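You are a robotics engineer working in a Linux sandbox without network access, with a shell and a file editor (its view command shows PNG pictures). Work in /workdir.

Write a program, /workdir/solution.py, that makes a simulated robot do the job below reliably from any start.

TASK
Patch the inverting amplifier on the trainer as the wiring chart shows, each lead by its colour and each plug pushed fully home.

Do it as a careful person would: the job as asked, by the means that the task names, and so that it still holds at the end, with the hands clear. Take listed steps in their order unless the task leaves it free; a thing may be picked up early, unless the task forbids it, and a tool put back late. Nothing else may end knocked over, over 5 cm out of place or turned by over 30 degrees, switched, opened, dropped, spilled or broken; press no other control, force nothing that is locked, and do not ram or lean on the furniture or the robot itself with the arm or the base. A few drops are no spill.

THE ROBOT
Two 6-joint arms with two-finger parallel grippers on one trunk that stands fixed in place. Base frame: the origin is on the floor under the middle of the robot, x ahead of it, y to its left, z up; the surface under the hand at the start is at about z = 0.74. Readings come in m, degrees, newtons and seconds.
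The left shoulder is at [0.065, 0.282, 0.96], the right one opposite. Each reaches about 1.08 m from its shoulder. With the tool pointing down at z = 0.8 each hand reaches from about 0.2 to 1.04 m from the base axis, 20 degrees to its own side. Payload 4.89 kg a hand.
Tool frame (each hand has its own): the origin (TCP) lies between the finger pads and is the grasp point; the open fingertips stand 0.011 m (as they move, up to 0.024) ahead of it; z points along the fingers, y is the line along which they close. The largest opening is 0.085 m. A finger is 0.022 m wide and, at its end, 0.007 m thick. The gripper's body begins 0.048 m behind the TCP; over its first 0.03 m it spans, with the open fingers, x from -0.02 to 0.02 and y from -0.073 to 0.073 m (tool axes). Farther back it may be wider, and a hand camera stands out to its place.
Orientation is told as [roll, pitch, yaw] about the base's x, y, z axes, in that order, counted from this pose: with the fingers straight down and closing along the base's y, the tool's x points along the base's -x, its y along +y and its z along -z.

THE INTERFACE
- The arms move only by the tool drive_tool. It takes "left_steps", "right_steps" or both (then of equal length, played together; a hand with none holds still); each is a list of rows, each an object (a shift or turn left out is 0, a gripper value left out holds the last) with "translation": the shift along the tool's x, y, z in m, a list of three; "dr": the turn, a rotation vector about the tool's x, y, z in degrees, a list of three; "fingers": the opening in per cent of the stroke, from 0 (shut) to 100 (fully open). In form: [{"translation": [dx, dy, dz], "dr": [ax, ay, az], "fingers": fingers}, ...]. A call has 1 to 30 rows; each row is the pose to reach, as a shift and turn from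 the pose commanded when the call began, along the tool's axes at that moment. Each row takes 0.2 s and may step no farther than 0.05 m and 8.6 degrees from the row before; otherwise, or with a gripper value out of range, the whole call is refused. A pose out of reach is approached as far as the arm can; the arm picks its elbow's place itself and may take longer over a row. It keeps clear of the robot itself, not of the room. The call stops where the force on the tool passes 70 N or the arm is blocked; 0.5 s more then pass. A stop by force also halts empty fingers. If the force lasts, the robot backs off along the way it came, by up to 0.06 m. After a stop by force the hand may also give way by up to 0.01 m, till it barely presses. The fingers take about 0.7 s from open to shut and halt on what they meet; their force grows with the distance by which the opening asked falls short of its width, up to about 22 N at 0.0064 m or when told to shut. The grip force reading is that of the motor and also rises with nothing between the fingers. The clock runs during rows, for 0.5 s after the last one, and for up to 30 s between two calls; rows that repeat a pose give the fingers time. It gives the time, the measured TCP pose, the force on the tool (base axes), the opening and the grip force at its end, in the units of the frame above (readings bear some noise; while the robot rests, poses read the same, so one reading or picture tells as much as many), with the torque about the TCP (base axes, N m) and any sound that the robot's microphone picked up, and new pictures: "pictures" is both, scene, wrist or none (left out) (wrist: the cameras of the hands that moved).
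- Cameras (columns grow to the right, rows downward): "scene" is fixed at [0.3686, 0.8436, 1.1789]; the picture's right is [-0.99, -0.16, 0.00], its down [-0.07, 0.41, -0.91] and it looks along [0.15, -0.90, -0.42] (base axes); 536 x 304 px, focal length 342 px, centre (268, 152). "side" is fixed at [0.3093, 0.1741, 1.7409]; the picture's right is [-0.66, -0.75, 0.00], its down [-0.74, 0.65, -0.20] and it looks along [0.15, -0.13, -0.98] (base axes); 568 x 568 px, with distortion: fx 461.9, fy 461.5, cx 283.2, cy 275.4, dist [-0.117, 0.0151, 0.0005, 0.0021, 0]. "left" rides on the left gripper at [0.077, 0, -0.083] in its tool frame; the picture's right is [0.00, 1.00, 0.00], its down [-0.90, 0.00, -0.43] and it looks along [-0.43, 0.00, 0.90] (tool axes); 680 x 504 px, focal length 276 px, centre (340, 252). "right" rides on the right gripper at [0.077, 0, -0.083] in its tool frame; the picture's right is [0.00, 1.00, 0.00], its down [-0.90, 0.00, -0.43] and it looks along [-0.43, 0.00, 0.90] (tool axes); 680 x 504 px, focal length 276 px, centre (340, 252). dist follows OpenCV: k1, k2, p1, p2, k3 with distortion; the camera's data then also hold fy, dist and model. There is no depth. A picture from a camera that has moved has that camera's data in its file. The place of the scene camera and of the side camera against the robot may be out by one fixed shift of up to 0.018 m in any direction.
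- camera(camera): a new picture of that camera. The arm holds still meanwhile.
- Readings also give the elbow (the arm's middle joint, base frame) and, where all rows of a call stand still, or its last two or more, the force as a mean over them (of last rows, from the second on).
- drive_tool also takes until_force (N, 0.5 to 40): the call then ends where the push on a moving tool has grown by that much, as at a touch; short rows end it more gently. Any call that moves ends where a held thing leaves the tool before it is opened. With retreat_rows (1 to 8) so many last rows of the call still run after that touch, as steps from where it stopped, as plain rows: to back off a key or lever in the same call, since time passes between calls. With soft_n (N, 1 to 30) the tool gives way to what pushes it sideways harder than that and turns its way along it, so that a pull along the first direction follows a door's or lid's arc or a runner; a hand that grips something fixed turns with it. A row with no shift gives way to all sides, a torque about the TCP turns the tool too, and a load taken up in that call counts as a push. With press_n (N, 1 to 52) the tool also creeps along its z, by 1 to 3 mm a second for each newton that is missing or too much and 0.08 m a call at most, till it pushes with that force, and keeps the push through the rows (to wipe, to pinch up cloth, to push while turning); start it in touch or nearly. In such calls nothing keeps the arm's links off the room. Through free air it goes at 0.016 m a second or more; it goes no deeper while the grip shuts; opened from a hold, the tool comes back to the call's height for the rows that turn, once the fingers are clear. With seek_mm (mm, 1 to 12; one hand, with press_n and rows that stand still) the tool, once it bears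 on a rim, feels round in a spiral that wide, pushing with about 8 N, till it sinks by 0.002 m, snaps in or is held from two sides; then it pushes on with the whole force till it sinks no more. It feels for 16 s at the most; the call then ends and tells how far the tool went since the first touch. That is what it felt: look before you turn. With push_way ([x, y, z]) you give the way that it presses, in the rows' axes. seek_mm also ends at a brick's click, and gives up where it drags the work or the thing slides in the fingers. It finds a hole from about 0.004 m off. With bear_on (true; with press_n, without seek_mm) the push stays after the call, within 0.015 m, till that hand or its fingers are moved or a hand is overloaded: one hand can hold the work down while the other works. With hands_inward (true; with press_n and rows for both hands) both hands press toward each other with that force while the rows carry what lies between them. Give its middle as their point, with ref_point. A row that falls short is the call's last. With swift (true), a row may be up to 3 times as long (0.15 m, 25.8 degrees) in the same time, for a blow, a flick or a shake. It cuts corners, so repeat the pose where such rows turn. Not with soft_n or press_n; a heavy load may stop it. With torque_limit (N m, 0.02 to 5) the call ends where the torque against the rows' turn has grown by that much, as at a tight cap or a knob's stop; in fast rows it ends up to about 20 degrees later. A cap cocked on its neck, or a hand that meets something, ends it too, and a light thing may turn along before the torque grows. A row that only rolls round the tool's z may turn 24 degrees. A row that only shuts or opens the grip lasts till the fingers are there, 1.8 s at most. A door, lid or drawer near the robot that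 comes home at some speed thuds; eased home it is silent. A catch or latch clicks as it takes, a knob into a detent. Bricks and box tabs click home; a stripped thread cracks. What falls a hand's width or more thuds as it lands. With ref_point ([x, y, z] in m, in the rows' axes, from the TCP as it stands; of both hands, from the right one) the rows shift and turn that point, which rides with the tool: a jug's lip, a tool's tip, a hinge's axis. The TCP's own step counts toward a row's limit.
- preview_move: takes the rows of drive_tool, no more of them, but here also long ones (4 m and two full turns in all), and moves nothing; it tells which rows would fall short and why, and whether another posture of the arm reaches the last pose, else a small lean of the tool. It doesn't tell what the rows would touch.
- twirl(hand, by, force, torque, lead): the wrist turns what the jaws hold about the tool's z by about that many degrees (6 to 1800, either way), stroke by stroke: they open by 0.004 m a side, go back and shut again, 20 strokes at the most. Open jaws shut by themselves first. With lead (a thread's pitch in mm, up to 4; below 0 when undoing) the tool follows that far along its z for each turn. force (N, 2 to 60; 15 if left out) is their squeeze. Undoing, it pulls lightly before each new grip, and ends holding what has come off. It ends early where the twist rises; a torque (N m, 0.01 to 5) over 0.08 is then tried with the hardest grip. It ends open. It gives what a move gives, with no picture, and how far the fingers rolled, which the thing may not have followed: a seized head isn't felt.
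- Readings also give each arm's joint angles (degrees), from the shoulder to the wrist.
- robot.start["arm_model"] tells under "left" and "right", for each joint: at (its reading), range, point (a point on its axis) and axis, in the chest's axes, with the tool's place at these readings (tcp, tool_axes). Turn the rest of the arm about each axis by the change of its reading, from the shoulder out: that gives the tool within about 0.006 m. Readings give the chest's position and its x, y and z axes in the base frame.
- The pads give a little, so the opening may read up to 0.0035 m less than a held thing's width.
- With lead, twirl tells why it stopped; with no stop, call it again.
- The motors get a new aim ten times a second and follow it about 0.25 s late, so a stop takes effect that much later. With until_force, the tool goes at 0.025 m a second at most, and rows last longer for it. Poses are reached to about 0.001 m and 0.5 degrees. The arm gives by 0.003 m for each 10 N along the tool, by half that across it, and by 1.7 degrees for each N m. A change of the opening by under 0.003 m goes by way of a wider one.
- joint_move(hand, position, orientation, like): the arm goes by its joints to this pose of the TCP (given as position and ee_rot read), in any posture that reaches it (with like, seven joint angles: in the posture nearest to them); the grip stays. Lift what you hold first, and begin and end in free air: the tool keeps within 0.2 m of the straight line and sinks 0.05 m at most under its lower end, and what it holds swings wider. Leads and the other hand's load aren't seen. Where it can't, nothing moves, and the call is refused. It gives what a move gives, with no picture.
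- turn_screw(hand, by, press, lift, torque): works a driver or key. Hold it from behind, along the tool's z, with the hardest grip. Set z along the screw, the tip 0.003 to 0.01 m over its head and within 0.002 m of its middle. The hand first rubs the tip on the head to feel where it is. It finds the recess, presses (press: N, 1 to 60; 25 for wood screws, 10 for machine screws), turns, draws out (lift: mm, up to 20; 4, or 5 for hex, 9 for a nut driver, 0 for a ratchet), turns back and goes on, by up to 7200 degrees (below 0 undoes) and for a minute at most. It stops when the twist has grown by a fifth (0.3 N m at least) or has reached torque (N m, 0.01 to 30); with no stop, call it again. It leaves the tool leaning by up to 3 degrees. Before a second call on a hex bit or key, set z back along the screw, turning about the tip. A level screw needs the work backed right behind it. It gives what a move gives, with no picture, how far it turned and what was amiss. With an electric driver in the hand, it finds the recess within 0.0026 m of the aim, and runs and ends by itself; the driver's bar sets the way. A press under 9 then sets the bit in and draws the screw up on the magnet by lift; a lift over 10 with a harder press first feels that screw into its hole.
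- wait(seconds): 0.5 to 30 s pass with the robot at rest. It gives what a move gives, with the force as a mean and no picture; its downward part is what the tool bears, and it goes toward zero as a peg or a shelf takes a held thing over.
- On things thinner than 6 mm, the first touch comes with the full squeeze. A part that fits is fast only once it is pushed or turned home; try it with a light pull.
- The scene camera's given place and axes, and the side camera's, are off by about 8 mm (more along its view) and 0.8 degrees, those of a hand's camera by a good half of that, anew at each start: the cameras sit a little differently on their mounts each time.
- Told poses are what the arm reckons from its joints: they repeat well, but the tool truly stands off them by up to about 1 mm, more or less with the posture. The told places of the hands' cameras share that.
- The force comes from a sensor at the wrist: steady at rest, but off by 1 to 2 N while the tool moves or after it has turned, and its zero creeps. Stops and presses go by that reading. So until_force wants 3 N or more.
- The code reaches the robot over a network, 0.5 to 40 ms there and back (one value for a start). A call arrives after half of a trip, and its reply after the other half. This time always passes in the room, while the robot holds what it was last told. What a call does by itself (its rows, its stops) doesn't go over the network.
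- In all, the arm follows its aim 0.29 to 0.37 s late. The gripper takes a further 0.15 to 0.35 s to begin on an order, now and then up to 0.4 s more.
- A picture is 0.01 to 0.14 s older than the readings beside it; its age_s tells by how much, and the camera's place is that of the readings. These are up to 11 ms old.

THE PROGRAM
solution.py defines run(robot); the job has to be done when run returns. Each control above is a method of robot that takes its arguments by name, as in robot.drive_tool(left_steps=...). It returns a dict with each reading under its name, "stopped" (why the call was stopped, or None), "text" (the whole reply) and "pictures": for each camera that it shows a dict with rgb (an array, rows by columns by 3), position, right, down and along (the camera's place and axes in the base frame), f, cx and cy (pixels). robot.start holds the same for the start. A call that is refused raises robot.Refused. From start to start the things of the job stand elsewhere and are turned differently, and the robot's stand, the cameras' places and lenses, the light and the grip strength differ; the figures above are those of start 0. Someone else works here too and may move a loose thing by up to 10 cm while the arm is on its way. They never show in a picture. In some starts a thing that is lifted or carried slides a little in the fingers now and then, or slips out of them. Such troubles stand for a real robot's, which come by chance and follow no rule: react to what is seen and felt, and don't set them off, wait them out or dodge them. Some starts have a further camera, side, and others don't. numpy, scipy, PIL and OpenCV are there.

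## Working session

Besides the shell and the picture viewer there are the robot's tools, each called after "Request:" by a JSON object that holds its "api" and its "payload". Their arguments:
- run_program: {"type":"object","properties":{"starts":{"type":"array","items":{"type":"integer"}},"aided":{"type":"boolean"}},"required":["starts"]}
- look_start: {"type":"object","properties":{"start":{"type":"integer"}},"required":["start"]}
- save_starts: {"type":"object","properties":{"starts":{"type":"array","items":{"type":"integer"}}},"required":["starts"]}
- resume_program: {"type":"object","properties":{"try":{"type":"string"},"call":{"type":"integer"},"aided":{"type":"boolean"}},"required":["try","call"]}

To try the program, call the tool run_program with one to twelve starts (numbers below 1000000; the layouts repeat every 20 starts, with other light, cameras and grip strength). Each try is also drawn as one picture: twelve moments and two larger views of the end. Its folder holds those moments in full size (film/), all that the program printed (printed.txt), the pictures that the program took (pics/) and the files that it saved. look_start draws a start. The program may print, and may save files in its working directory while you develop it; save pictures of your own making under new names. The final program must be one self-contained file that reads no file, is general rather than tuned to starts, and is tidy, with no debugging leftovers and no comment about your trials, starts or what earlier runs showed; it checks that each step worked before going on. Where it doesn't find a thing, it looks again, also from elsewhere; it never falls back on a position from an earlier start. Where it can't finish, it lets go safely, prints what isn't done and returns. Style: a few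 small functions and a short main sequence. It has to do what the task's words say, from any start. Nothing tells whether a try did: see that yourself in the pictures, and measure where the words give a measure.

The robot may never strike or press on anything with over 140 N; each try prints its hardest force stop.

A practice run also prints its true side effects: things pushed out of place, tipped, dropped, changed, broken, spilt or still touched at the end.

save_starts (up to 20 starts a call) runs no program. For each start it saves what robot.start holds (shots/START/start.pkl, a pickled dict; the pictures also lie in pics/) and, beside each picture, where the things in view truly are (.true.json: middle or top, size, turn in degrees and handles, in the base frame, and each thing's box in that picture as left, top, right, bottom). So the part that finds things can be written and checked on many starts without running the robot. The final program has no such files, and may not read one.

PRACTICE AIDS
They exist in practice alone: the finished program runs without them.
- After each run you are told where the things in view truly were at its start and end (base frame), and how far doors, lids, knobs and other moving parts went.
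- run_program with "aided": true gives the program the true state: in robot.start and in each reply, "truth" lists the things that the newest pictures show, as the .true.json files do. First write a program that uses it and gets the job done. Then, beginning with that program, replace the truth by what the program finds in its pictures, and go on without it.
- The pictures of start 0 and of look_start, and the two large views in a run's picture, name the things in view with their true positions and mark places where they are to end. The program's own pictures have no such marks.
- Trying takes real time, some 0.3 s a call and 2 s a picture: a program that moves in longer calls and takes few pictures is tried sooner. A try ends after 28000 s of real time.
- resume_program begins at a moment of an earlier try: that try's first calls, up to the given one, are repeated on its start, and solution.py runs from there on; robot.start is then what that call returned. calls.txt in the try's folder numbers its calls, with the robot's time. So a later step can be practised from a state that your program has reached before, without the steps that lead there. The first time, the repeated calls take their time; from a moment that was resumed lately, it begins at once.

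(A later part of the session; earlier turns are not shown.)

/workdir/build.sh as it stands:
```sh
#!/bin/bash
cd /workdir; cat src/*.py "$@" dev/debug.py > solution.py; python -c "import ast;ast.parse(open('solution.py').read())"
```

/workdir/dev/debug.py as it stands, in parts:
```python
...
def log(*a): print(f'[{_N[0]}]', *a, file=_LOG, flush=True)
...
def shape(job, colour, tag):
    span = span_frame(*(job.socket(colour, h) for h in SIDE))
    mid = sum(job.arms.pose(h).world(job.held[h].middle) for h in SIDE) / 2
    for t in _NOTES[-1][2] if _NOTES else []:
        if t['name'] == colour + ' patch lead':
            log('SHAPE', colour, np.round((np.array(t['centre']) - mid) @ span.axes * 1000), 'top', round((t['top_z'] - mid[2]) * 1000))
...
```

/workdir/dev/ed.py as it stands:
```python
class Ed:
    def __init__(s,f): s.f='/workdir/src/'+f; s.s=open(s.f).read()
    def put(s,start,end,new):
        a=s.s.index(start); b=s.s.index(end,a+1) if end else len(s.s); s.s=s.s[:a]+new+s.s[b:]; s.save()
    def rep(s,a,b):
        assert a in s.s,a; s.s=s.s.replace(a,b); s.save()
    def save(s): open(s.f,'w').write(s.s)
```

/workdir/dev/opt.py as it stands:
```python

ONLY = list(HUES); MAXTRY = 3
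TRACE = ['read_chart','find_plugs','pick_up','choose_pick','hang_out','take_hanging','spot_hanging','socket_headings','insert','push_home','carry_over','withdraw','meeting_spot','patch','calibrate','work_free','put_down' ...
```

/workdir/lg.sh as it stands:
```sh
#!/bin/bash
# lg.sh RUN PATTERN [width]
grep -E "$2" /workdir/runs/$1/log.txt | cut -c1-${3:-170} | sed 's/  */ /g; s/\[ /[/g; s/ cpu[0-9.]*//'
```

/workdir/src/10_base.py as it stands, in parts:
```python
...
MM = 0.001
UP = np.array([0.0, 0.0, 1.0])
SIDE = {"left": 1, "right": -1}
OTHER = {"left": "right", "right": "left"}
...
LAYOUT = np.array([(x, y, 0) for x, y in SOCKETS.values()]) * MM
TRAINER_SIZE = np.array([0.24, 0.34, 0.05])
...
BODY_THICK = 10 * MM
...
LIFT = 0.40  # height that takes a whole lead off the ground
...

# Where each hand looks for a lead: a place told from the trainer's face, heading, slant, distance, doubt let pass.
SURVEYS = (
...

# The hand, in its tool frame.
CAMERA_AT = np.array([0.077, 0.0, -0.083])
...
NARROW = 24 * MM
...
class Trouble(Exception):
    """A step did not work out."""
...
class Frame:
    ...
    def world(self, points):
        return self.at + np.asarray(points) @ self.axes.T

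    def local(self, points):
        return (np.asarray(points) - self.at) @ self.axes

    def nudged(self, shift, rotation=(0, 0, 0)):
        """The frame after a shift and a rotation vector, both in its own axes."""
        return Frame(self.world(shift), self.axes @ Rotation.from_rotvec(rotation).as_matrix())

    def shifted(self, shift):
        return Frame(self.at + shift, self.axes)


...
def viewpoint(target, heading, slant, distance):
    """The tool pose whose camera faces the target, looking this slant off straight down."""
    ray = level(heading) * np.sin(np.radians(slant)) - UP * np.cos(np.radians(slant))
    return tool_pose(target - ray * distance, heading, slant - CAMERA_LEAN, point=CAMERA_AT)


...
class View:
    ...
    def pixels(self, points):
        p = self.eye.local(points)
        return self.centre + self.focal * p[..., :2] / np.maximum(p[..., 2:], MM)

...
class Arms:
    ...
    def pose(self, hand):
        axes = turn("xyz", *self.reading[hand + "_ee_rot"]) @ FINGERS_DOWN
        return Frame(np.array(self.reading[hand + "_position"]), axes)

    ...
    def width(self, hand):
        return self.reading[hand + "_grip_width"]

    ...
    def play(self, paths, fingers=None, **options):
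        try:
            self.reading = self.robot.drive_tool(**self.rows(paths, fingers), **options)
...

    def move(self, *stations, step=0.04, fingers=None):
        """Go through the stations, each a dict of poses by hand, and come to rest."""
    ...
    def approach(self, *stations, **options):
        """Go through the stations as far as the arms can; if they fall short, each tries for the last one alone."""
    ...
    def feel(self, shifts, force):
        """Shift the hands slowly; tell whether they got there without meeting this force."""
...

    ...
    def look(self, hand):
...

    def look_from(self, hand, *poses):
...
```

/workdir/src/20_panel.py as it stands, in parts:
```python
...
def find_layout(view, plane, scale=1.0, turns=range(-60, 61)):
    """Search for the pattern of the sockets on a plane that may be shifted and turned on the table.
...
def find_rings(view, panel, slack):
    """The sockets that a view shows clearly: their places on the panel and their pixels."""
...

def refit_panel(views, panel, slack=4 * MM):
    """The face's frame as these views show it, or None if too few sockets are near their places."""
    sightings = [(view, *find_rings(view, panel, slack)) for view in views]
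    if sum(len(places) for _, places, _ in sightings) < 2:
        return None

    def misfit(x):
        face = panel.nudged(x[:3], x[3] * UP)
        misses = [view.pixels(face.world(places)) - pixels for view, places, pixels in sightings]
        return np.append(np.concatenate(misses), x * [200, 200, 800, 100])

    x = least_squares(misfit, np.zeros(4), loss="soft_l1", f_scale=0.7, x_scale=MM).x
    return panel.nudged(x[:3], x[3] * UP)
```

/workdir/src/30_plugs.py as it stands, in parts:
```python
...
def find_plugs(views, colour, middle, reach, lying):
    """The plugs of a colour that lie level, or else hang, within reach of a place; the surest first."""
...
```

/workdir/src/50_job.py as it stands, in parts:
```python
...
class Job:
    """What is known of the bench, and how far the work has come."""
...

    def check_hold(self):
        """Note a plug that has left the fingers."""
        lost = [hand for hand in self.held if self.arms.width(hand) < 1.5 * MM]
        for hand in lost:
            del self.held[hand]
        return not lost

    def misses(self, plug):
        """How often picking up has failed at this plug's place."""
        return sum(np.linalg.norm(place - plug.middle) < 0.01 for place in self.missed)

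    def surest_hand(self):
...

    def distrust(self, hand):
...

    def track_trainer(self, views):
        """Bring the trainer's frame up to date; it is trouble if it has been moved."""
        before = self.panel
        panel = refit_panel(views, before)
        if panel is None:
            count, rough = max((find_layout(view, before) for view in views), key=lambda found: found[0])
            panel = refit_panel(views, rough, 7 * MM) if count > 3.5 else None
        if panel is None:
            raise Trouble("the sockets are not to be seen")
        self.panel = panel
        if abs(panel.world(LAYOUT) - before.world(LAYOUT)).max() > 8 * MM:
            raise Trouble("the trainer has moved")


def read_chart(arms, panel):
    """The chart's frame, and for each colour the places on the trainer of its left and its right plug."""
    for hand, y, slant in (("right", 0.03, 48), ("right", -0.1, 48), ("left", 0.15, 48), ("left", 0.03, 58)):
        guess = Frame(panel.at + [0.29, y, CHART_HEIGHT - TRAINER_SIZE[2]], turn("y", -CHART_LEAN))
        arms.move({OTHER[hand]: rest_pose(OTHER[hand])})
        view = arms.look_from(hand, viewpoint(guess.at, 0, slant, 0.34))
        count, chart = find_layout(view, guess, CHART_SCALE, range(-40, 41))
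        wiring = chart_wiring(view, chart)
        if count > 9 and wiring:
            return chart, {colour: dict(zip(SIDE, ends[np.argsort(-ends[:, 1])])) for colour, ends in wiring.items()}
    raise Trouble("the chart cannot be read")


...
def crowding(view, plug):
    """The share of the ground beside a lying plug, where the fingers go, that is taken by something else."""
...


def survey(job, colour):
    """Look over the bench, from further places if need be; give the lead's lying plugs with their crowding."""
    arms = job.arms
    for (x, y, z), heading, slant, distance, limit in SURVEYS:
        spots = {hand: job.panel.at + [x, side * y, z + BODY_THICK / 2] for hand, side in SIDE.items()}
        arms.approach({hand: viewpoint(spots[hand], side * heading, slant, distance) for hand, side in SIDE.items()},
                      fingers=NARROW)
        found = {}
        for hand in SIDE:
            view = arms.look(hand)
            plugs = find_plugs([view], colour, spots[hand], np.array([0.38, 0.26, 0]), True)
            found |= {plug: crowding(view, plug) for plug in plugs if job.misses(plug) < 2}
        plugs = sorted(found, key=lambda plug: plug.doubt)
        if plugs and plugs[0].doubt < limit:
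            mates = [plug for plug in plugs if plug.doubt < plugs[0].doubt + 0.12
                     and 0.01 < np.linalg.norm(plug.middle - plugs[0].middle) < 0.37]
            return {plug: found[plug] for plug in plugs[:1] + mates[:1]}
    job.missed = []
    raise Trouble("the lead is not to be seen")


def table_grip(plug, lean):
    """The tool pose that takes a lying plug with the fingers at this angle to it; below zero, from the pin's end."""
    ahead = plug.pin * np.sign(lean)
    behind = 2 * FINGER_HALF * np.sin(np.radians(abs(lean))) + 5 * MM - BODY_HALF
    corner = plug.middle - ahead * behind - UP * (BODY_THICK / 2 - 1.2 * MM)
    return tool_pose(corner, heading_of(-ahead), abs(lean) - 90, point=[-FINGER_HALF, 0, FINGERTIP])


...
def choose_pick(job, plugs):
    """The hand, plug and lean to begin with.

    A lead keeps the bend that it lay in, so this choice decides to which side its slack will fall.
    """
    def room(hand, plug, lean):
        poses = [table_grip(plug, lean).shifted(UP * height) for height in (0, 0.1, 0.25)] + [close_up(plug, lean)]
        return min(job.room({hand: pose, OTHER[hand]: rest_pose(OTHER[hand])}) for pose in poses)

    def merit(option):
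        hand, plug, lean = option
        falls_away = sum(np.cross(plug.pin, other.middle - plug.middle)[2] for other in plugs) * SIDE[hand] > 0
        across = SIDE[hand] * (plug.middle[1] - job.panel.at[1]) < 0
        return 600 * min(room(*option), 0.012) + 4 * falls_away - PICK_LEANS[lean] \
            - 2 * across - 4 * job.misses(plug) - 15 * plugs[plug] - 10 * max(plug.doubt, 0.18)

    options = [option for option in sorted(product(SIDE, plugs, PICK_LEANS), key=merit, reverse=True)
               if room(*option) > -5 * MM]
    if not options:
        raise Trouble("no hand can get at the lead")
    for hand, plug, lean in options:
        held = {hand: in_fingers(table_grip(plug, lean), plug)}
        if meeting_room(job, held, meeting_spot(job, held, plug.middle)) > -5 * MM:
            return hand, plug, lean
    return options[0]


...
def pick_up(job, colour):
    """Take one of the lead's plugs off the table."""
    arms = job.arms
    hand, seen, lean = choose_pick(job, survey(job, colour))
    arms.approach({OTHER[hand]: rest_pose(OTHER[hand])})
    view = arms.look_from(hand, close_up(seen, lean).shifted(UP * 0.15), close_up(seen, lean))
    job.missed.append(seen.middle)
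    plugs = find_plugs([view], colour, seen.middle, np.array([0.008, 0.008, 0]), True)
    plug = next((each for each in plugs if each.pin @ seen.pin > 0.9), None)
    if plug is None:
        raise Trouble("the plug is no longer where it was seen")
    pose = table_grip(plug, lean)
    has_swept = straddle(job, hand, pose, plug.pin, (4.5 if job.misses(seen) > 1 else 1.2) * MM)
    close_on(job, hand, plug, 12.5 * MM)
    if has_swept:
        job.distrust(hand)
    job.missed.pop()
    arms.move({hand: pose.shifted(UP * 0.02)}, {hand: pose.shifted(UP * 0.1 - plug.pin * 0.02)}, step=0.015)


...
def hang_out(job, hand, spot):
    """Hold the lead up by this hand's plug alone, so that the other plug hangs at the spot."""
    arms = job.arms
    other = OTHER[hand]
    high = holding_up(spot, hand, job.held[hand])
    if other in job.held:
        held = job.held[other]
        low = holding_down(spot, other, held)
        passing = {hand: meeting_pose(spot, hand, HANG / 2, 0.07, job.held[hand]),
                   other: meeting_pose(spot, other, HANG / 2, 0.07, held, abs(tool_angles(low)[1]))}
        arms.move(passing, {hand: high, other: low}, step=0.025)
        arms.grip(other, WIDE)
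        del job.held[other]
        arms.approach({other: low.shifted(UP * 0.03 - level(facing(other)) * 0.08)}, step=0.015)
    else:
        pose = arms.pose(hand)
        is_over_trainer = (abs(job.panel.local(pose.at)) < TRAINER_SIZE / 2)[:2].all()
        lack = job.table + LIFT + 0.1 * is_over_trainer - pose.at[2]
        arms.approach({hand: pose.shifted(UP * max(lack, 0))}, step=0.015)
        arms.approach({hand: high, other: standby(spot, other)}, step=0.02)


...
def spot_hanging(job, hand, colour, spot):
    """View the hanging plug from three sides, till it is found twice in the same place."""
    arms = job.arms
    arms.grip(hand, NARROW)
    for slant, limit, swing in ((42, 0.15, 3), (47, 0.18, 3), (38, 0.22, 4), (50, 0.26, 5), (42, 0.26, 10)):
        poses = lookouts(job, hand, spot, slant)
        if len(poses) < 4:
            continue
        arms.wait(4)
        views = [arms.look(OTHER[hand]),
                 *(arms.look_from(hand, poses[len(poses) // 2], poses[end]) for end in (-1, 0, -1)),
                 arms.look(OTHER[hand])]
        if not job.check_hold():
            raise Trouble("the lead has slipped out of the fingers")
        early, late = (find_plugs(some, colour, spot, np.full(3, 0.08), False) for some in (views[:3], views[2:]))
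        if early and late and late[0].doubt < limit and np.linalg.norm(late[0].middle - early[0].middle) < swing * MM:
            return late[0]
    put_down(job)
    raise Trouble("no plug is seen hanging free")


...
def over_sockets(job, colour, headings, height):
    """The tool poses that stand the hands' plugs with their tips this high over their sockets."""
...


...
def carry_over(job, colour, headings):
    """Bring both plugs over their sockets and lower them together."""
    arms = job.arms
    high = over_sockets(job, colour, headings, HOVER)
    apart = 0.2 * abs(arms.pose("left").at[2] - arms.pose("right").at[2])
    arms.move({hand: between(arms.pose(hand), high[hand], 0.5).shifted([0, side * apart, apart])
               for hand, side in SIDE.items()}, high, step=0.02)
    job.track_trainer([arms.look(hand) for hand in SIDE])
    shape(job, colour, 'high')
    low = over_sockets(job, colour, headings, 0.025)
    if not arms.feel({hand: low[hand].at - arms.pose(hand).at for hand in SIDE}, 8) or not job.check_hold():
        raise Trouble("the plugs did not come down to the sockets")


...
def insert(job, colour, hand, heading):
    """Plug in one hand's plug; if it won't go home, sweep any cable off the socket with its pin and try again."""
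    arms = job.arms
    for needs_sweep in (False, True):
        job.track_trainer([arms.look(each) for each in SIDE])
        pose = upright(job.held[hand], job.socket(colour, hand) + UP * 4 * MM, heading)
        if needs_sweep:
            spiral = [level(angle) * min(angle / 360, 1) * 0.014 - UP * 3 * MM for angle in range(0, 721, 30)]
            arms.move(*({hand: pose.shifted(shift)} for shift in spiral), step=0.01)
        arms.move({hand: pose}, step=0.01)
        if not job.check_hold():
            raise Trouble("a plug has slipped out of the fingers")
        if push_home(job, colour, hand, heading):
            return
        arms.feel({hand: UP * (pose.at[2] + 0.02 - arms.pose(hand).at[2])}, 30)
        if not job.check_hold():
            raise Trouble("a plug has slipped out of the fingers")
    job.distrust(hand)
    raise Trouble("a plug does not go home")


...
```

```bash
cd /workdir && cp -r src dev/src_020 && python - <<'E'
import sys; sys.path.insert(0,'dev')
from ed import Ed
e=Ed('10_base.py')
e.put('# Where each hand looks','# The hand, in its','''# Where the left hand looks for a lead: x and y from the trainer, heading, slant, distance, and the doubt let pass.
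SURVEYS = (
    (0.0, 0.28, 90, -5, 0.36, 0.18),
    (-0.04, 0.3, 0, -15, 0.36, 0.18),
    (0.0, 0.42, 90, -5, 0.32, 0.2),
    (0.0, 0.1, 90, -10, 0.35, 0.2),
    (0.1, 0.3, 50, -5, 0.3, 0.28),
    (-0.1, 0.3, 60, -20, 0.3, 0.28),
    (0.0, 0.08, 70, -25, 0.35, 0.28),
)

''')
e=Ed('20_panel.py')
e.put('def refit_panel',None,'''def refit_panel(views, panel, slack):
    """How many sockets the views show within slack of their places, and the face's frame fitted to them."""
    sightings = [(view, *find_rings(view, panel, slack)) for view in views]

    def misfit(x):
        face = panel.nudged(x[:3], x[3] * UP)
        misses = [view.pixels(face.world(places)) - pixels for view, places, pixels in sightings]
        return np.append(np.concatenate(misses), x * [200, 200, 800, 100])

    x = least_squares(misfit, np.zeros(4), loss="soft_l1", f_scale=0.7, x_scale=MM).x
    return sum(len(places) for _, places, _ in sightings), panel.nudged(x[:3], x[3] * UP)


''')
e=Ed('50_job.py')
e.put('    def check_hold','    def misses','''    def is_over_trainer(self, point):
        return (abs(self.panel.local(point)) < TRAINER_SIZE / 2)[:2].all()

    def check_hold(self):
        """Note plugs that have left the fingers or are held by the cable alone; tell if there are none."""
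        slipped = [hand for hand in self.held if self.arms.width(hand) < 8 * MM]
        for hand in slipped:
            self.distrust(hand)
            if self.arms.width(hand) < MM:
                del self.held[hand]
        return not slipped

''')
e.put('    def track_trainer','def read_chart','''    def track_trainer(self):
        """Bring the trainer's frame up to date from close by."""
        count, panel = refit_panel([self.arms.look(hand) for hand in SIDE], self.panel, 4 * MM)
        if count < 2:
            raise Trouble("the sockets are not where they were")
        self.panel = panel

    def seek_trainer(self, poses):
        """Look for the trainer from these poses, or else from higher up; it is trouble if it has been moved."""
        before = self.panel
        for lift in (0, 0.07, 0.14):
            self.arms.approach({hand: pose.shifted(UP * lift) for hand, pose in poses.items()}, step=0.02)
            views = [self.arms.look(hand) for hand in SIDE]
            count, panel = refit_panel(views, before, 4 * MM)
            for view in views if count < 12 else ():
                rival_count, rival = refit_panel(views, find_layout(view, before)[1], 6 * MM)
                log('counts', count, rival_count)
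                if rival_count > count + 2:
                    count, panel = rival_count, rival
            if count > 1:
                self.panel = panel
                if abs(panel.world(LAYOUT) - before.world(LAYOUT)).max() > 8 * MM:
                    raise Trouble("the trainer has been moved")
                return
        raise Trouble("the sockets are not to be seen")


''')
e.put('def survey','def table_grip','''def lying_plugs(job, view, colour, spot):
    """The plugs that a view shows lying on the trainer, or on the table round a spot."""
    def is_on_trainer(plug):
        ray = plug.middle - view.eye.at
        return job.is_over_trainer(view.eye.at + ray * (job.panel.at[2] - view.eye.at[2]) / ray[2])

    high, low = (find_plugs([view], colour, middle + UP * BODY_THICK / 2, np.array(reach), True)
                 for middle, reach in ((job.panel.at, (0.2, 0.2, 0)), (spot, (0.38, 0.26, 0))))
    return [plug for plug in high + low if is_on_trainer(plug) == (plug in high) and job.misses(plug) < 2]


def survey(job, colour):
    """Look over the bench, from further places if need be; give the lead's lying plugs with their crowding."""
    arms = job.arms
    for x, y, heading, slant, distance, limit in SURVEYS:
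        spots = {hand: job.panel.at + [x, side * y, -TRAINER_SIZE[2]] for hand, side in SIDE.items()}
        arms.approach({hand: viewpoint(spots[hand], side * heading, slant, distance) for hand, side in SIDE.items()},
                      fingers=NARROW)
        found = {}
        for hand in SIDE:
            view = arms.look(hand)
            found |= {plug: crowding(view, plug) for plug in lying_plugs(job, view, colour, spots[hand])}
        plugs = sorted(found, key=lambda plug: plug.doubt)
        if plugs and plugs[0].doubt < limit:
            mates = [plug for plug in plugs if plug.doubt < plugs[0].doubt + 0.12
                     and 0.01 < np.linalg.norm(plug.middle - plugs[0].middle) < 0.37]
            return {plug: found[plug] for plug in plugs[:1] + mates[:1]}
    job.missed = []
    raise Trouble("the lead is not to be seen")


''')
e.rep('''    if not options:
''','''    if not options:
        job.missed += [plug.middle for plug in plugs] * 2
''')
e.rep('''        is_over_trainer = (abs(job.panel.local(pose.at)) < TRAINER_SIZE / 2)[:2].all()
        lack = job.table + LIFT + 0.1 * is_over_trainer - pose.at[2]
''','''        lack = job.table + LIFT + 0.1 * job.is_over_trainer(pose.at) - pose.at[2]
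''')
e.rep('''        if not job.check_hold():
            raise Trouble("the lead has slipped out of the fingers")
        early''','''        early''')
e.rep('''        views = [arms.look(OTHER[hand]),
                 *(arms.look_from(hand, poses[len(poses) // 2], poses[end]) for end in (-1, 0, -1)),
                 arms.look(OTHER[hand])]''','''        views = [arms.look(job.surest_hand()),
                 *(arms.look_from(hand, poses[len(poses) // 2], poses[end]) for end in (-1, 0, -1)),
                 arms.look(job.surest_hand())]''')
e.rep('''    job.track_trainer([arms.look(hand) for hand in SIDE])
    shape(job, colour, 'high')
    low = over_sockets(job, colour, headings, 0.025)
    if not arms.feel({hand: low[hand].at - arms.pose(hand).at for hand in SIDE}, 8) or not job.check_hold():
''','''    job.seek_trainer(high)
    shape(job, colour, 'high')
    job.ensure_hold()
    low = over_sockets(job, colour, headings, 0.025)
    if not arms.feel({hand: low[hand].at - arms.pose(hand).at for hand in SIDE}, 8):
''')
e.rep('''        job.track_trainer([arms.look(each) for each in SIDE])
''','''        job.ensure_hold()
        job.track_trainer()
''')
e.rep('''        arms.move({hand: pose}, step=0.01)
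        if not job.check_hold():
            raise Trouble("a plug has slipped out of the fingers")
''','''        arms.move({hand: pose}, step=0.01)
        job.ensure_hold()
''')
e.rep('''        if not job.check_hold():
            raise Trouble("a plug has slipped out of the fingers")
    job.distrust''','''    job.distrust''')
e.rep('''    def misses(self''','''    def ensure_hold(self):
        if not self.check_hold():
            raise Trouble("a plug has slipped in the fingers")

    def misses(self''')
E
cat > dev/fault.py <<'E'

def _drop(job, hands):
    log('FAULT', hands)
    for o in (0.02, 0): job.arms.play({h: [job.arms.pose(h)] * 4 for h in hands}, o)
_FAULTS = []; _CUR = [None]
def _maybe(job, point):
    for f in list(_FAULTS):
        if f[0] == _CUR[0] and f[1] == point:
            _FAULTS.remove(f); _drop(job, f[2] if len(f) > 2 else list(job.held))
def _after(name, point):
    f = globals()[name]
    def g(job, *a):
        r = f(job, *a); _maybe(job, point); return r
    globals()[name] = g
_after('pick_up', 'lift'); _after('hang_out', 'hang'); _after('carry_over', 'low'); _after('insert', 'one'); _after('take_hanging', 'taken')
_seek = Job.seek_trainer
def _seek2(job, p): _maybe(job, 'hover'); _seek(job, p)
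Job.seek_trainer = _seek2
_patch = patch
def patch(job, colour): _CUR[0] = colour; _patch(job, colour)
_PLANS = [
 [('red', 'hang'), ('blue', 'lift'), ('black', 'hover', ['right']), ('orange', 'one', ['right'])],
 [('red', 'hover'), ('blue', 'hang'), ('purple', 'low', ['left']), ('green', 'hover', ['left'])],
 [('red', 'taken', ['right']), ('black', 'hang'), ('purple', 'hang'), ('green', 'hover')],
 [('blue', 'one', ['right']), ('orange', 'hang'), ('green', 'lift'), ('yellow', 'hang')],
]
_run0 = run
def run(robot):
    k = int(round(robot.start['left_position'][2] * 1e4)) % len(_PLANS); log('PLAN', k); _FAULTS.extend(_PLANS[k]); _run0(robot)
E
sed -i "s/MAXTRY = 3/MAXTRY = 9/" dev/opt.py; ./build.sh dev/opt.py dev/fault.py; python -c "import solution"; rm -f log.txt; python - <<'E'
import pickle,glob
for s in range(20):
    try: d=pickle.load(open(f'/workdir/shots/{s}/start.pkl','rb')); print(s,int(round(d['left_position'][2]*1e4))%4,end='; ')
    except Exception as e: print(s,e)
E
```

```text
0 2; 1 1; 2 3; 3 3; 4 1; 5 0; 6 0; 7 3; 8 2; 9 0; 10 1; 11 2; 12 1; 13 3; 14 0; 15 2; 16 2; 17 2; 18 3; 19 1; 
```

Request:
{"api": "run_program", "payload": {"starts": [5,4,0,3,12,17], "aided": true}}

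```text
start 5: the program ran to its end; ended at 4733 s after 1561 calls; force stops 2, the hardest at 894 N; side effects: none; picture: runs/021_start5/film.png
truly, at the start (base frame, m): red patch lead middle [0.64, -0.324, 0.742]; red patch plug middle [0.622, -0.223, 0.745], turned 92.0 degrees; red patch plug middle [0.662, -0.224, 0.745], turned 91.0 degrees; blue patch lead middle [0.483, 0.352, 0.744]; blue patch plug middle [0.499, 0.253, 0.745], turned -165.0 degrees; blue patch plug middle [0.537, 0.261, 0.745], turned 149.0 degrees; black patch lead middle [0.609, 0.389, 0.742]; black patch plug middle [0.586, 0.288, 0.745], turned 78.0 degrees; black patch plug middle [0.626, 0.287, 0.745], turned 96.0 degrees; yellow patch lead middle [0.425, 0.369, 0.743]; yellow patch plug middle [0.391, 0.27, 0.745], turned 98.0 degrees; yellow patch plug middle [0.427, 0.27, 0.745], turned -101.0 degrees; green patch lead middle [0.583, -0.306, 0.742]; green patch plug middle [0.548, -0.209, 0.745], turned 89.0 degrees; green patch plug middle [0.588, -0.203, 0.745], turned 106.0 degrees; orange patch lead middle [0.675, 0.399, 0.742]
truly, at the end (base frame, m): red patch lead middle [0.658, -0.332, 0.746]; red patch plug middle [0.583, -0.352, 0.747], turned -163.0 degrees; red patch plug middle [0.673, -0.361, 0.745], turned 81.0 degrees; blue patch lead middle [0.652, 0.065, 0.831]; blue patch plug middle [0.585, 0.141, 0.8], turned 134.0 degrees; blue patch plug middle [0.63, -0.029, 0.8], turned -105.0 degrees; black patch lead middle [0.485, 0.232, 0.745]; black patch plug middle [0.385, 0.328, 0.746], turned 134.0 degrees; black patch plug middle [0.623, 0.271, 0.745], turned 52.0 degrees; yellow patch lead middle [0.467, 0.292, 0.743]; yellow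 patch plug middle [0.372, 0.27, 0.747], turned 175.0 degrees; yellow patch plug middle [0.393, 0.236, 0.745], turned 38.0 degrees; green patch lead middle [0.68, -0.308, 0.766]; green patch plug middle [0.617, -0.318, 0.747], turned 41.0 degrees; green patch plug middle [0.683, -0.329, 0.746], turned -140.0 degrees; orange patch lead middle [0.675, 0.399, 0.742]
Not done: the red lead is not seen patched.
Not done: the black lead is not seen patched.
Not done: the yellow lead is not seen patched.
Not done: the green lead is not seen patched.
Not done: the orange lead is not seen patched.
Not done: the purple lead is not seen patched.

start 4: the program ran to its end; ended at 1255 s after 579 calls; force stops 0; side effects: none; picture: runs/021_start4/film.png
truly, at the start (base frame, m): red patch lead middle [0.573, -0.245, 0.743]; red patch plug middle [0.575, -0.147, 0.745], turned -113.0 degrees; red patch plug middle [0.611, -0.144, 0.745], turned 85.0 degrees; blue patch lead middle [0.474, 0.443, 0.742]; blue patch plug middle [0.453, 0.342, 0.745], turned 99.0 degrees; blue patch plug middle [0.492, 0.342, 0.745], turned 84.0 degrees; black patch lead middle [0.55, 0.49, 0.742]; black patch plug middle [0.549, 0.387, 0.745], turned 90.0 degrees; black patch plug middle [0.588, 0.394, 0.745], turned 109.0 degrees; yellow patch lead middle [0.393, 0.511, 0.742]; yellow patch plug middle [0.351, 0.416, 0.745], turned 86.0 degrees; yellow patch plug middle [0.39, 0.408, 0.745], turned 71.0 degrees; green patch lead middle [0.523, -0.231, 0.744]; green patch plug middle [0.488, -0.133, 0.745], turned 83.0 degrees; green patch plug middle [0.528, -0.129, 0.745], turned -180.0 degrees; orange patch lead middle [0.699, 0.463, 0.742]
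truly, at the end (base frame, m): red patch lead middle [0.591, 0.193, 0.809]; red patch plug middle [0.551, 0.128, 0.8], turned 63.0 degrees; red patch plug middle [0.543, 0.252, 0.8], turned -56.0 degrees; blue patch lead middle [0.567, 0.182, 0.825]; blue patch plug middle [0.498, 0.249, 0.8], turned 138.0 degrees; blue patch plug middle [0.553, 0.083, 0.8], turned -102.0 degrees; black patch lead middle [0.533, 0.244, 0.835]; black patch plug middle [0.453, 0.247, 0.8], turned -176.0 degrees; black patch plug middle [0.523, 0.171, 0.8], turned -58.0 degrees; yellow patch lead middle [0.443, 0.181, 0.859]; yellow patch plug middle [0.391, 0.242, 0.8], turned 103.0 degrees; yellow patch plug middle [0.398, 0.143, 0.8], turned 174.0 degrees; green patch lead middle [0.471, 0.094, 0.827]; green patch plug middle [0.4, 0.093, 0.8], turned 96.0 degrees; green patch plug middle [0.473, 0.168, 0.8], turned -164.0 degrees; orange patch lead middle [0.473, 0.05, 0.827]

start 0: the program ran to its end; ended at 1603 s after 693 calls; force stops 0; side effects: none; picture: runs/021_start0/film.png
truly, at the start (base frame, m): red patch lead middle [0.659, -0.286, 0.742]; red patch plug middle [0.651, -0.183, 0.745], turned 87.0 degrees; red patch plug middle [0.691, -0.188, 0.745], turned 85.0 degrees; blue patch lead middle [0.471, 0.384, 0.742]; blue patch plug middle [0.463, 0.282, 0.745], turned 107.0 degrees; blue patch plug middle [0.503, 0.286, 0.745], turned 92.0 degrees; black patch lead middle [0.564, 0.396, 0.742]; black patch plug middle [0.544, 0.295, 0.745], turned 79.0 degrees; black patch plug middle [0.584, 0.295, 0.745], turned 98.0 degrees; yellow patch lead middle [0.38, 0.401, 0.742]; yellow patch plug middle [0.385, 0.298, 0.745], turned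 113.0 degrees; yellow patch plug middle [0.424, 0.308, 0.745], turned 98.0 degrees; green patch lead middle [0.536, -0.281, 0.742]; green patch plug middle [0.495, -0.187, 0.745], turned 93.0 degrees; green patch plug middle [0.534, -0.178, 0.745], turned 110.0 degrees; orange patch lead middle [0.63, 0.384, 0.742]
truly, at the end (base frame, m): red patch lead middle [0.596, 0.116, 0.804]; red patch plug middle [0.562, 0.05, 0.8], turned 64.0 degrees; red patch plug middle [0.551, 0.174, 0.8], turned -53.0 degrees; blue patch lead middle [0.578, 0.102, 0.826]; blue patch plug middle [0.506, 0.17, 0.8], turned 143.0 degrees; blue patch plug middle [0.566, 0.005, 0.8], turned -101.0 degrees; black patch lead middle [0.521, 0.175, 0.824]; black patch plug middle [0.533, 0.093, 0.8], turned 173.0 degrees; black patch plug middle [0.461, 0.166, 0.8], turned 74.0 degrees; yellow patch lead middle [0.457, 0.102, 0.845]; yellow patch plug middle [0.399, 0.161, 0.8], turned 115.0 degrees; yellow patch plug middle [0.408, 0.061, 0.8], turned -175.0 degrees; green patch lead middle [0.487, 0.009, 0.836]; green patch plug middle [0.413, 0.011, 0.8], turned -13.0 degrees; green patch plug middle [0.483, 0.088, 0.8], turned -73.0 degrees; orange patch lead middle [0.487, -0.032, 0.836]

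start 3: the program ran to its end; ended at 1735 s after 754 calls; force stops 0; side effects: none; picture: runs/021_start3/film.png
truly, at the start (base frame, m): red patch lead middle [0.61, -0.221, 0.742]; red patch plug middle [0.569, -0.126, 0.745], turned 106.0 degrees; red patch plug middle [0.608, -0.118, 0.745], turned 105.0 degrees; blue patch lead middle [0.375, 0.324, 0.742]; blue patch plug middle [0.3, 0.25, 0.745], turned 65.0 degrees; blue patch plug middle [0.335, 0.232, 0.745], turned 61.0 degrees; black patch lead middle [0.487, 0.452, 0.742]; black patch plug middle [0.463, 0.352, 0.745], turned 77.0 degrees; black patch plug middle [0.503, 0.35, 0.745], turned 96.0 degrees; yellow patch lead middle [0.335, 0.477, 0.742]; yellow patch plug middle [0.33, 0.374, 0.745], turned 106.0 degrees; yellow patch plug middle [0.369, 0.38, 0.745], turned 100.0 degrees; green patch lead middle [0.481, -0.226, 0.742]; green patch plug middle [0.445, -0.13, 0.745], turned 90.0 degrees; green patch plug middle [0.485, -0.124, 0.745], turned 107.0 degrees; orange patch lead middle [0.62, 0.467, 0.742]
truly, at the end (base frame, m): red patch lead middle [0.623, 0.162, 0.809]; red patch plug middle [0.573, 0.099, 0.8], turned 54.0 degrees; red patch plug middle [0.583, 0.223, 0.8], turned -66.0 degrees; blue patch lead middle [0.556, 0.168, 0.837]; blue patch plug middle [0.569, 0.054, 0.8], turned -40.0 degrees; blue patch plug middle [0.539, 0.227, 0.8], turned -10.0 degrees; black patch lead middle [0.568, 0.214, 0.828]; black patch plug middle [0.494, 0.231, 0.8], turned 155.0 degrees; black patch plug middle [0.552, 0.146, 0.8], turned -66.0 degrees; yellow patch lead middle [0.419, 0.191, 0.821]; yellow patch plug middle [0.423, 0.137, 0.8], turned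 -115.0 degrees; yellow patch plug middle [0.432, 0.236, 0.8], turned -155.0 degrees; green patch lead middle [0.499, 0.078, 0.832]; green patch plug middle [0.419, 0.087, 0.8], turned -3.0 degrees; green patch plug middle [0.502, 0.15, 0.8], turned -92.0 degrees; orange patch lead middle [0.469, 0.039, 0.813]

start 12: the program ran to its end; ended at 1162 s after 530 calls; force stops 0; side effects: none; picture: runs/021_start12/film.png
truly, at the start (base frame, m): red patch lead middle [0.55, -0.203, 0.742]; red patch plug middle [0.591, -0.108, 0.745], turned 58.0 degrees; red patch plug middle [0.624, -0.132, 0.745], turned 57.0 degrees; blue patch lead middle [0.451, 0.518, 0.743]; blue patch plug middle [0.451, 0.417, 0.745], turned -63.0 degrees; blue patch plug middle [0.491, 0.421, 0.745], turned 84.0 degrees; black patch lead middle [0.587, 0.481, 0.742]; black patch plug middle [0.544, 0.387, 0.745], turned 67.0 degrees; black patch plug middle [0.583, 0.378, 0.745], turned 108.0 degrees; yellow patch lead middle [0.394, 0.496, 0.744]; yellow patch plug middle [0.356, 0.397, 0.745], turned 50.0 degrees; yellow patch plug middle [0.394, 0.398, 0.745], turned -7.0 degrees; green patch lead middle [0.472, -0.173, 0.742]; green patch plug middle [0.482, -0.071, 0.745], turned 64.0 degrees; green patch plug middle [0.52, -0.083, 0.745], turned 81.0 degrees; orange patch lead middle [0.653, 0.512, 0.742]
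truly, at the end (base frame, m): red patch lead middle [0.652, 0.211, 0.808]; red patch plug middle [0.604, 0.15, 0.8], turned 56.0 degrees; red patch plug middle [0.612, 0.275, 0.8], turned -64.0 degrees; blue patch lead middle [0.556, 0.187, 0.816]; blue patch plug middle [0.601, 0.105, 0.8], turned -107.0 degrees; blue patch plug middle [0.567, 0.278, 0.8], turned 130.0 degrees; black patch lead middle [0.602, 0.264, 0.834]; black patch plug middle [0.522, 0.281, 0.8], turned 156.0 degrees; black patch plug middle [0.582, 0.197, 0.8], turned -65.0 degrees; yellow patch lead middle [0.508, 0.224, 0.836]; yellow patch plug middle [0.46, 0.285, 0.8], turned 26.0 degrees; yellow patch plug middle [0.454, 0.185, 0.8], turned -104.0 degrees; green patch lead middle [0.531, 0.128, 0.843]; green patch plug middle [0.451, 0.135, 0.8], turned 0.0 degrees; green patch plug middle [0.532, 0.2, 0.8], turned -81.0 degrees; orange patch lead middle [0.517, 0.08, 0.842]

start 17: the program ran to its end; ended at 1900 s after 680 calls; force stops 0; side effects: none; picture: runs/021_start17/film.png
truly, at the start (base frame, m): red patch lead middle [0.534, -0.327, 0.742]; red patch plug middle [0.537, -0.224, 0.745], turned 81.0 degrees; red patch plug middle [0.576, -0.233, 0.745], turned 80.0 degrees; blue patch lead middle [0.438, 0.377, 0.742]; blue patch plug middle [0.42, 0.276, 0.745], turned 101.0 degrees; blue patch plug middle [0.46, 0.276, 0.745], turned 86.0 degrees; black patch lead middle [0.529, 0.409, 0.742]; black patch plug middle [0.493, 0.312, 0.745], turned 70.0 degrees; black patch plug middle [0.532, 0.305, 0.745], turned 89.0 degrees; yellow patch lead middle [0.368, 0.412, 0.742]; yellow patch plug middle [0.345, 0.311, 0.745], turned 97.0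 degrees; yellow patch plug middle [0.385, 0.31, 0.745], turned 82.0 degrees; green patch lead middle [0.45, -0.309, 0.742]; green patch plug middle [0.436, -0.207, 0.745], turned 78.0 degrees; green patch plug middle [0.476, -0.209, 0.745], turned 94.0 degrees; orange patch lead middle [0.651, 0.392, 0.742]
truly, at the end (base frame, m): red patch lead middle [0.559, 0.091, 0.807]; red patch plug middle [0.51, 0.034, 0.8], turned 53.0 degrees; red patch plug middle [0.526, 0.158, 0.8], turned -65.0 degrees; blue patch lead middle [0.539, 0.081, 0.83]; blue patch plug middle [0.481, 0.163, 0.8], turned 128.0 degrees; blue patch plug middle [0.505, -0.011, 0.8], turned -111.0 degrees; black patch lead middle [0.466, 0.13, 0.827]; black patch plug middle [0.491, 0.081, 0.8], turned -78.0 degrees; black patch plug middle [0.436, 0.169, 0.8], turned -108.0 degrees; yellow patch lead middle [0.415, 0.107, 0.858]; yellow patch plug middle [0.375, 0.177, 0.8], turned 92.0 degrees; yellow patch plug middle [0.363, 0.078, 0.8], turned 162.0 degrees; green patch lead middle [0.423, 0.008, 0.838]; green patch plug middle [0.356, 0.028, 0.8], turned -25.0 degrees; green patch plug middle [0.442, 0.088, 0.8], turned -115.0 degrees; orange patch lead middle [0.417, -0.031, 0.844]
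```

```bash
cd /workdir; ./lg.sh 021_start5 "TROUBLE|FAULT|PLAN" 90 | head -30; grep -n "drive" runs/021_start5/log.txt | grep -E "stopped in row" | grep -v -E "press_n|until_force" | cut -c1-420 | head
```

```text
[0] PLAN 0
[53] FAULT ['right']
[57] TROUBLE red the lead has slipped out of the fingers
[86] TROUBLE red the fingers did not get the plug
[103] TROUBLE red the fingers did not get the plug
[139] TROUBLE red the fingers did not get the plug
[169] TROUBLE red the fingers did not get the plug
[183] TROUBLE red a hand fell short of its aim
[201] FAULT ['left']
[203] TROUBLE blue the lead has slipped out of the fingers
[266] TROUBLE black the fingers did not get the plug
[290] TROUBLE black the fingers did not get the plug
[316] TROUBLE black the fingers did not get the plug
[344] TROUBLE black the fingers did not get the plug
[366] TROUBLE black no hand can get at the lead
[388] TROUBLE black the lead is not to be seen
[417] TROUBLE purple the fingers did not get the plug
[434] TROUBLE purple the fingers did not get the plug
[451] TROUBLE purple the fingers did not get the plug
[488] TROUBLE purple the fingers did not get the plug
[505] TROUBLE purple the fingers did not get the plug
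[522] TROUBLE purple the fingers did not get the plug
[541] TROUBLE orange the fingers did not get the plug
[553] TROUBLE orange the fingers did not get the plug
[565] TROUBLE orange the fingers did not get the plug
[577] TROUBLE orange the fingers did not get the plug
[581] TROUBLE orange no hand can get at the lead
[593] TROUBLE orange the plug is no longer where it was seen
[622] TROUBLE green the fingers did not get the plug
[639] TROUBLE green the fingers did not get the plug
518:[265]   drive t588 l [0.8635, 0.4657, 0.9759] F[-5.2, 3.5, 31.0] w0.0  stopped in row 1 (left hand): the force on the tool passed its limit at 894 N (the readings are from after the stop) {'stops so far': '1, the hardest at 894 N'}
2099:[883]   drive t2517 r [0.54, -0.3489, 0.7718] F[0.0, -0.2, 0.3] w0.0121  stopped in row 3 (right hand): the held thing left the tool {'stops so far': '1, the hardest at 894 N'}
3468:[1440]   drive t4392 r [0.6175, -0.3117, 0.7698] F[-2.4, 2.4, 4.5] w0.0  stopped in row 2 (right hand): the force on the tool passed its limit at 70 N (the readings are from after the stop) {'stops so far': '2, the hardest at 894 N'}
```

```bash
cd /workdir && for s in 4 0 3 12 17; do echo "== $s"; ./lg.sh 021_start$s "TROUBLE|FAULT|PLAN|hook" 90 | sed 's/TROUBLE//' | tr '\n' ';'; echo; done
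```

```text
== 4
[0] PLAN 1;[68] FAULT ['right', 'left'];[73]  red a plug has slipped in the fingers;[154] FAULT ['left'];[158]  blue the lead has slipped out of the fingers;[176]  blue the fingers did not get the plug;[349] FAULT ['left'];[351]  purple a plug has slipped in the fingers;[474] FAULT ['left'];[479]  green a plug has slipped in the fingers;
== 0
[0] PLAN 2;[66] FAULT ['right'];[73]  red a plug has slipped in the fingers;[176] FAULT ['left'];[180]  black the lead has slipped out of the fingers;[206]  black a hand fell short of its aim;[221]  black a hand fell short of its aim;[310]  black no plug is seen hanging free;[316]  black the plug is no longer where it was seen;[382] FAULT ['right'];[386]  purple the lead has slipped out of the fingers;[441]  purple a plug does not go home;[559] FAULT ['right', 'left'];[564]  green a plug has slipped in the fingers;
== 3
[0] PLAN 3;[144] FAULT ['right'];[146]  blue a plug has slipped in the fingers;[148]  blue a move was stopped: stopped in row 19 (left hand): the held thing left ;[163]  blue no plug is seen hanging free;[180]  blue the fingers did not get the plug;[256]  blue a plug does not go home;[302]  blue a plug does not go home;[427] FAULT ['left'];[431]  orange the lead has slipped out of the fingers;[479]  orange a plug does not go home;[531] FAULT ['right'];[533]  green the lead has slipped out of the fingers;[599] FAULT ['left'];[603]  yellow the lead has slipped out of the fingers;
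== 12
[0] PLAN 1;[68] FAULT ['right', 'left'];[73]  red a plug has slipped in the fingers;[153] FAULT ['left'];[157]  blue the lead has slipped out of the fingers;[301] FAULT ['left'];[303]  purple a plug has slipped in the fingers;[422] FAULT ['left'];[427]  green a plug has slipped in the fingers;
== 17
[0] PLAN 2;[66] FAULT ['right'];[73]  red a plug has slipped in the fingers;[185] FAULT ['left'];[189]  black the lead has slipped out of the fingers;[210]  black no hand can get at the lead;[232]  black no hand can get at the lead;[254]  black the lead is not to be seen;[276]  black no hand can get at the lead;[295]  black the plug is no longer where it was seen;[310] FAULT ['right'];[314]  purple the lead has slipped out of the fingers;[459] FAULT ['right', 'left'];[464]  green a plug has slipped in the fingers;
```

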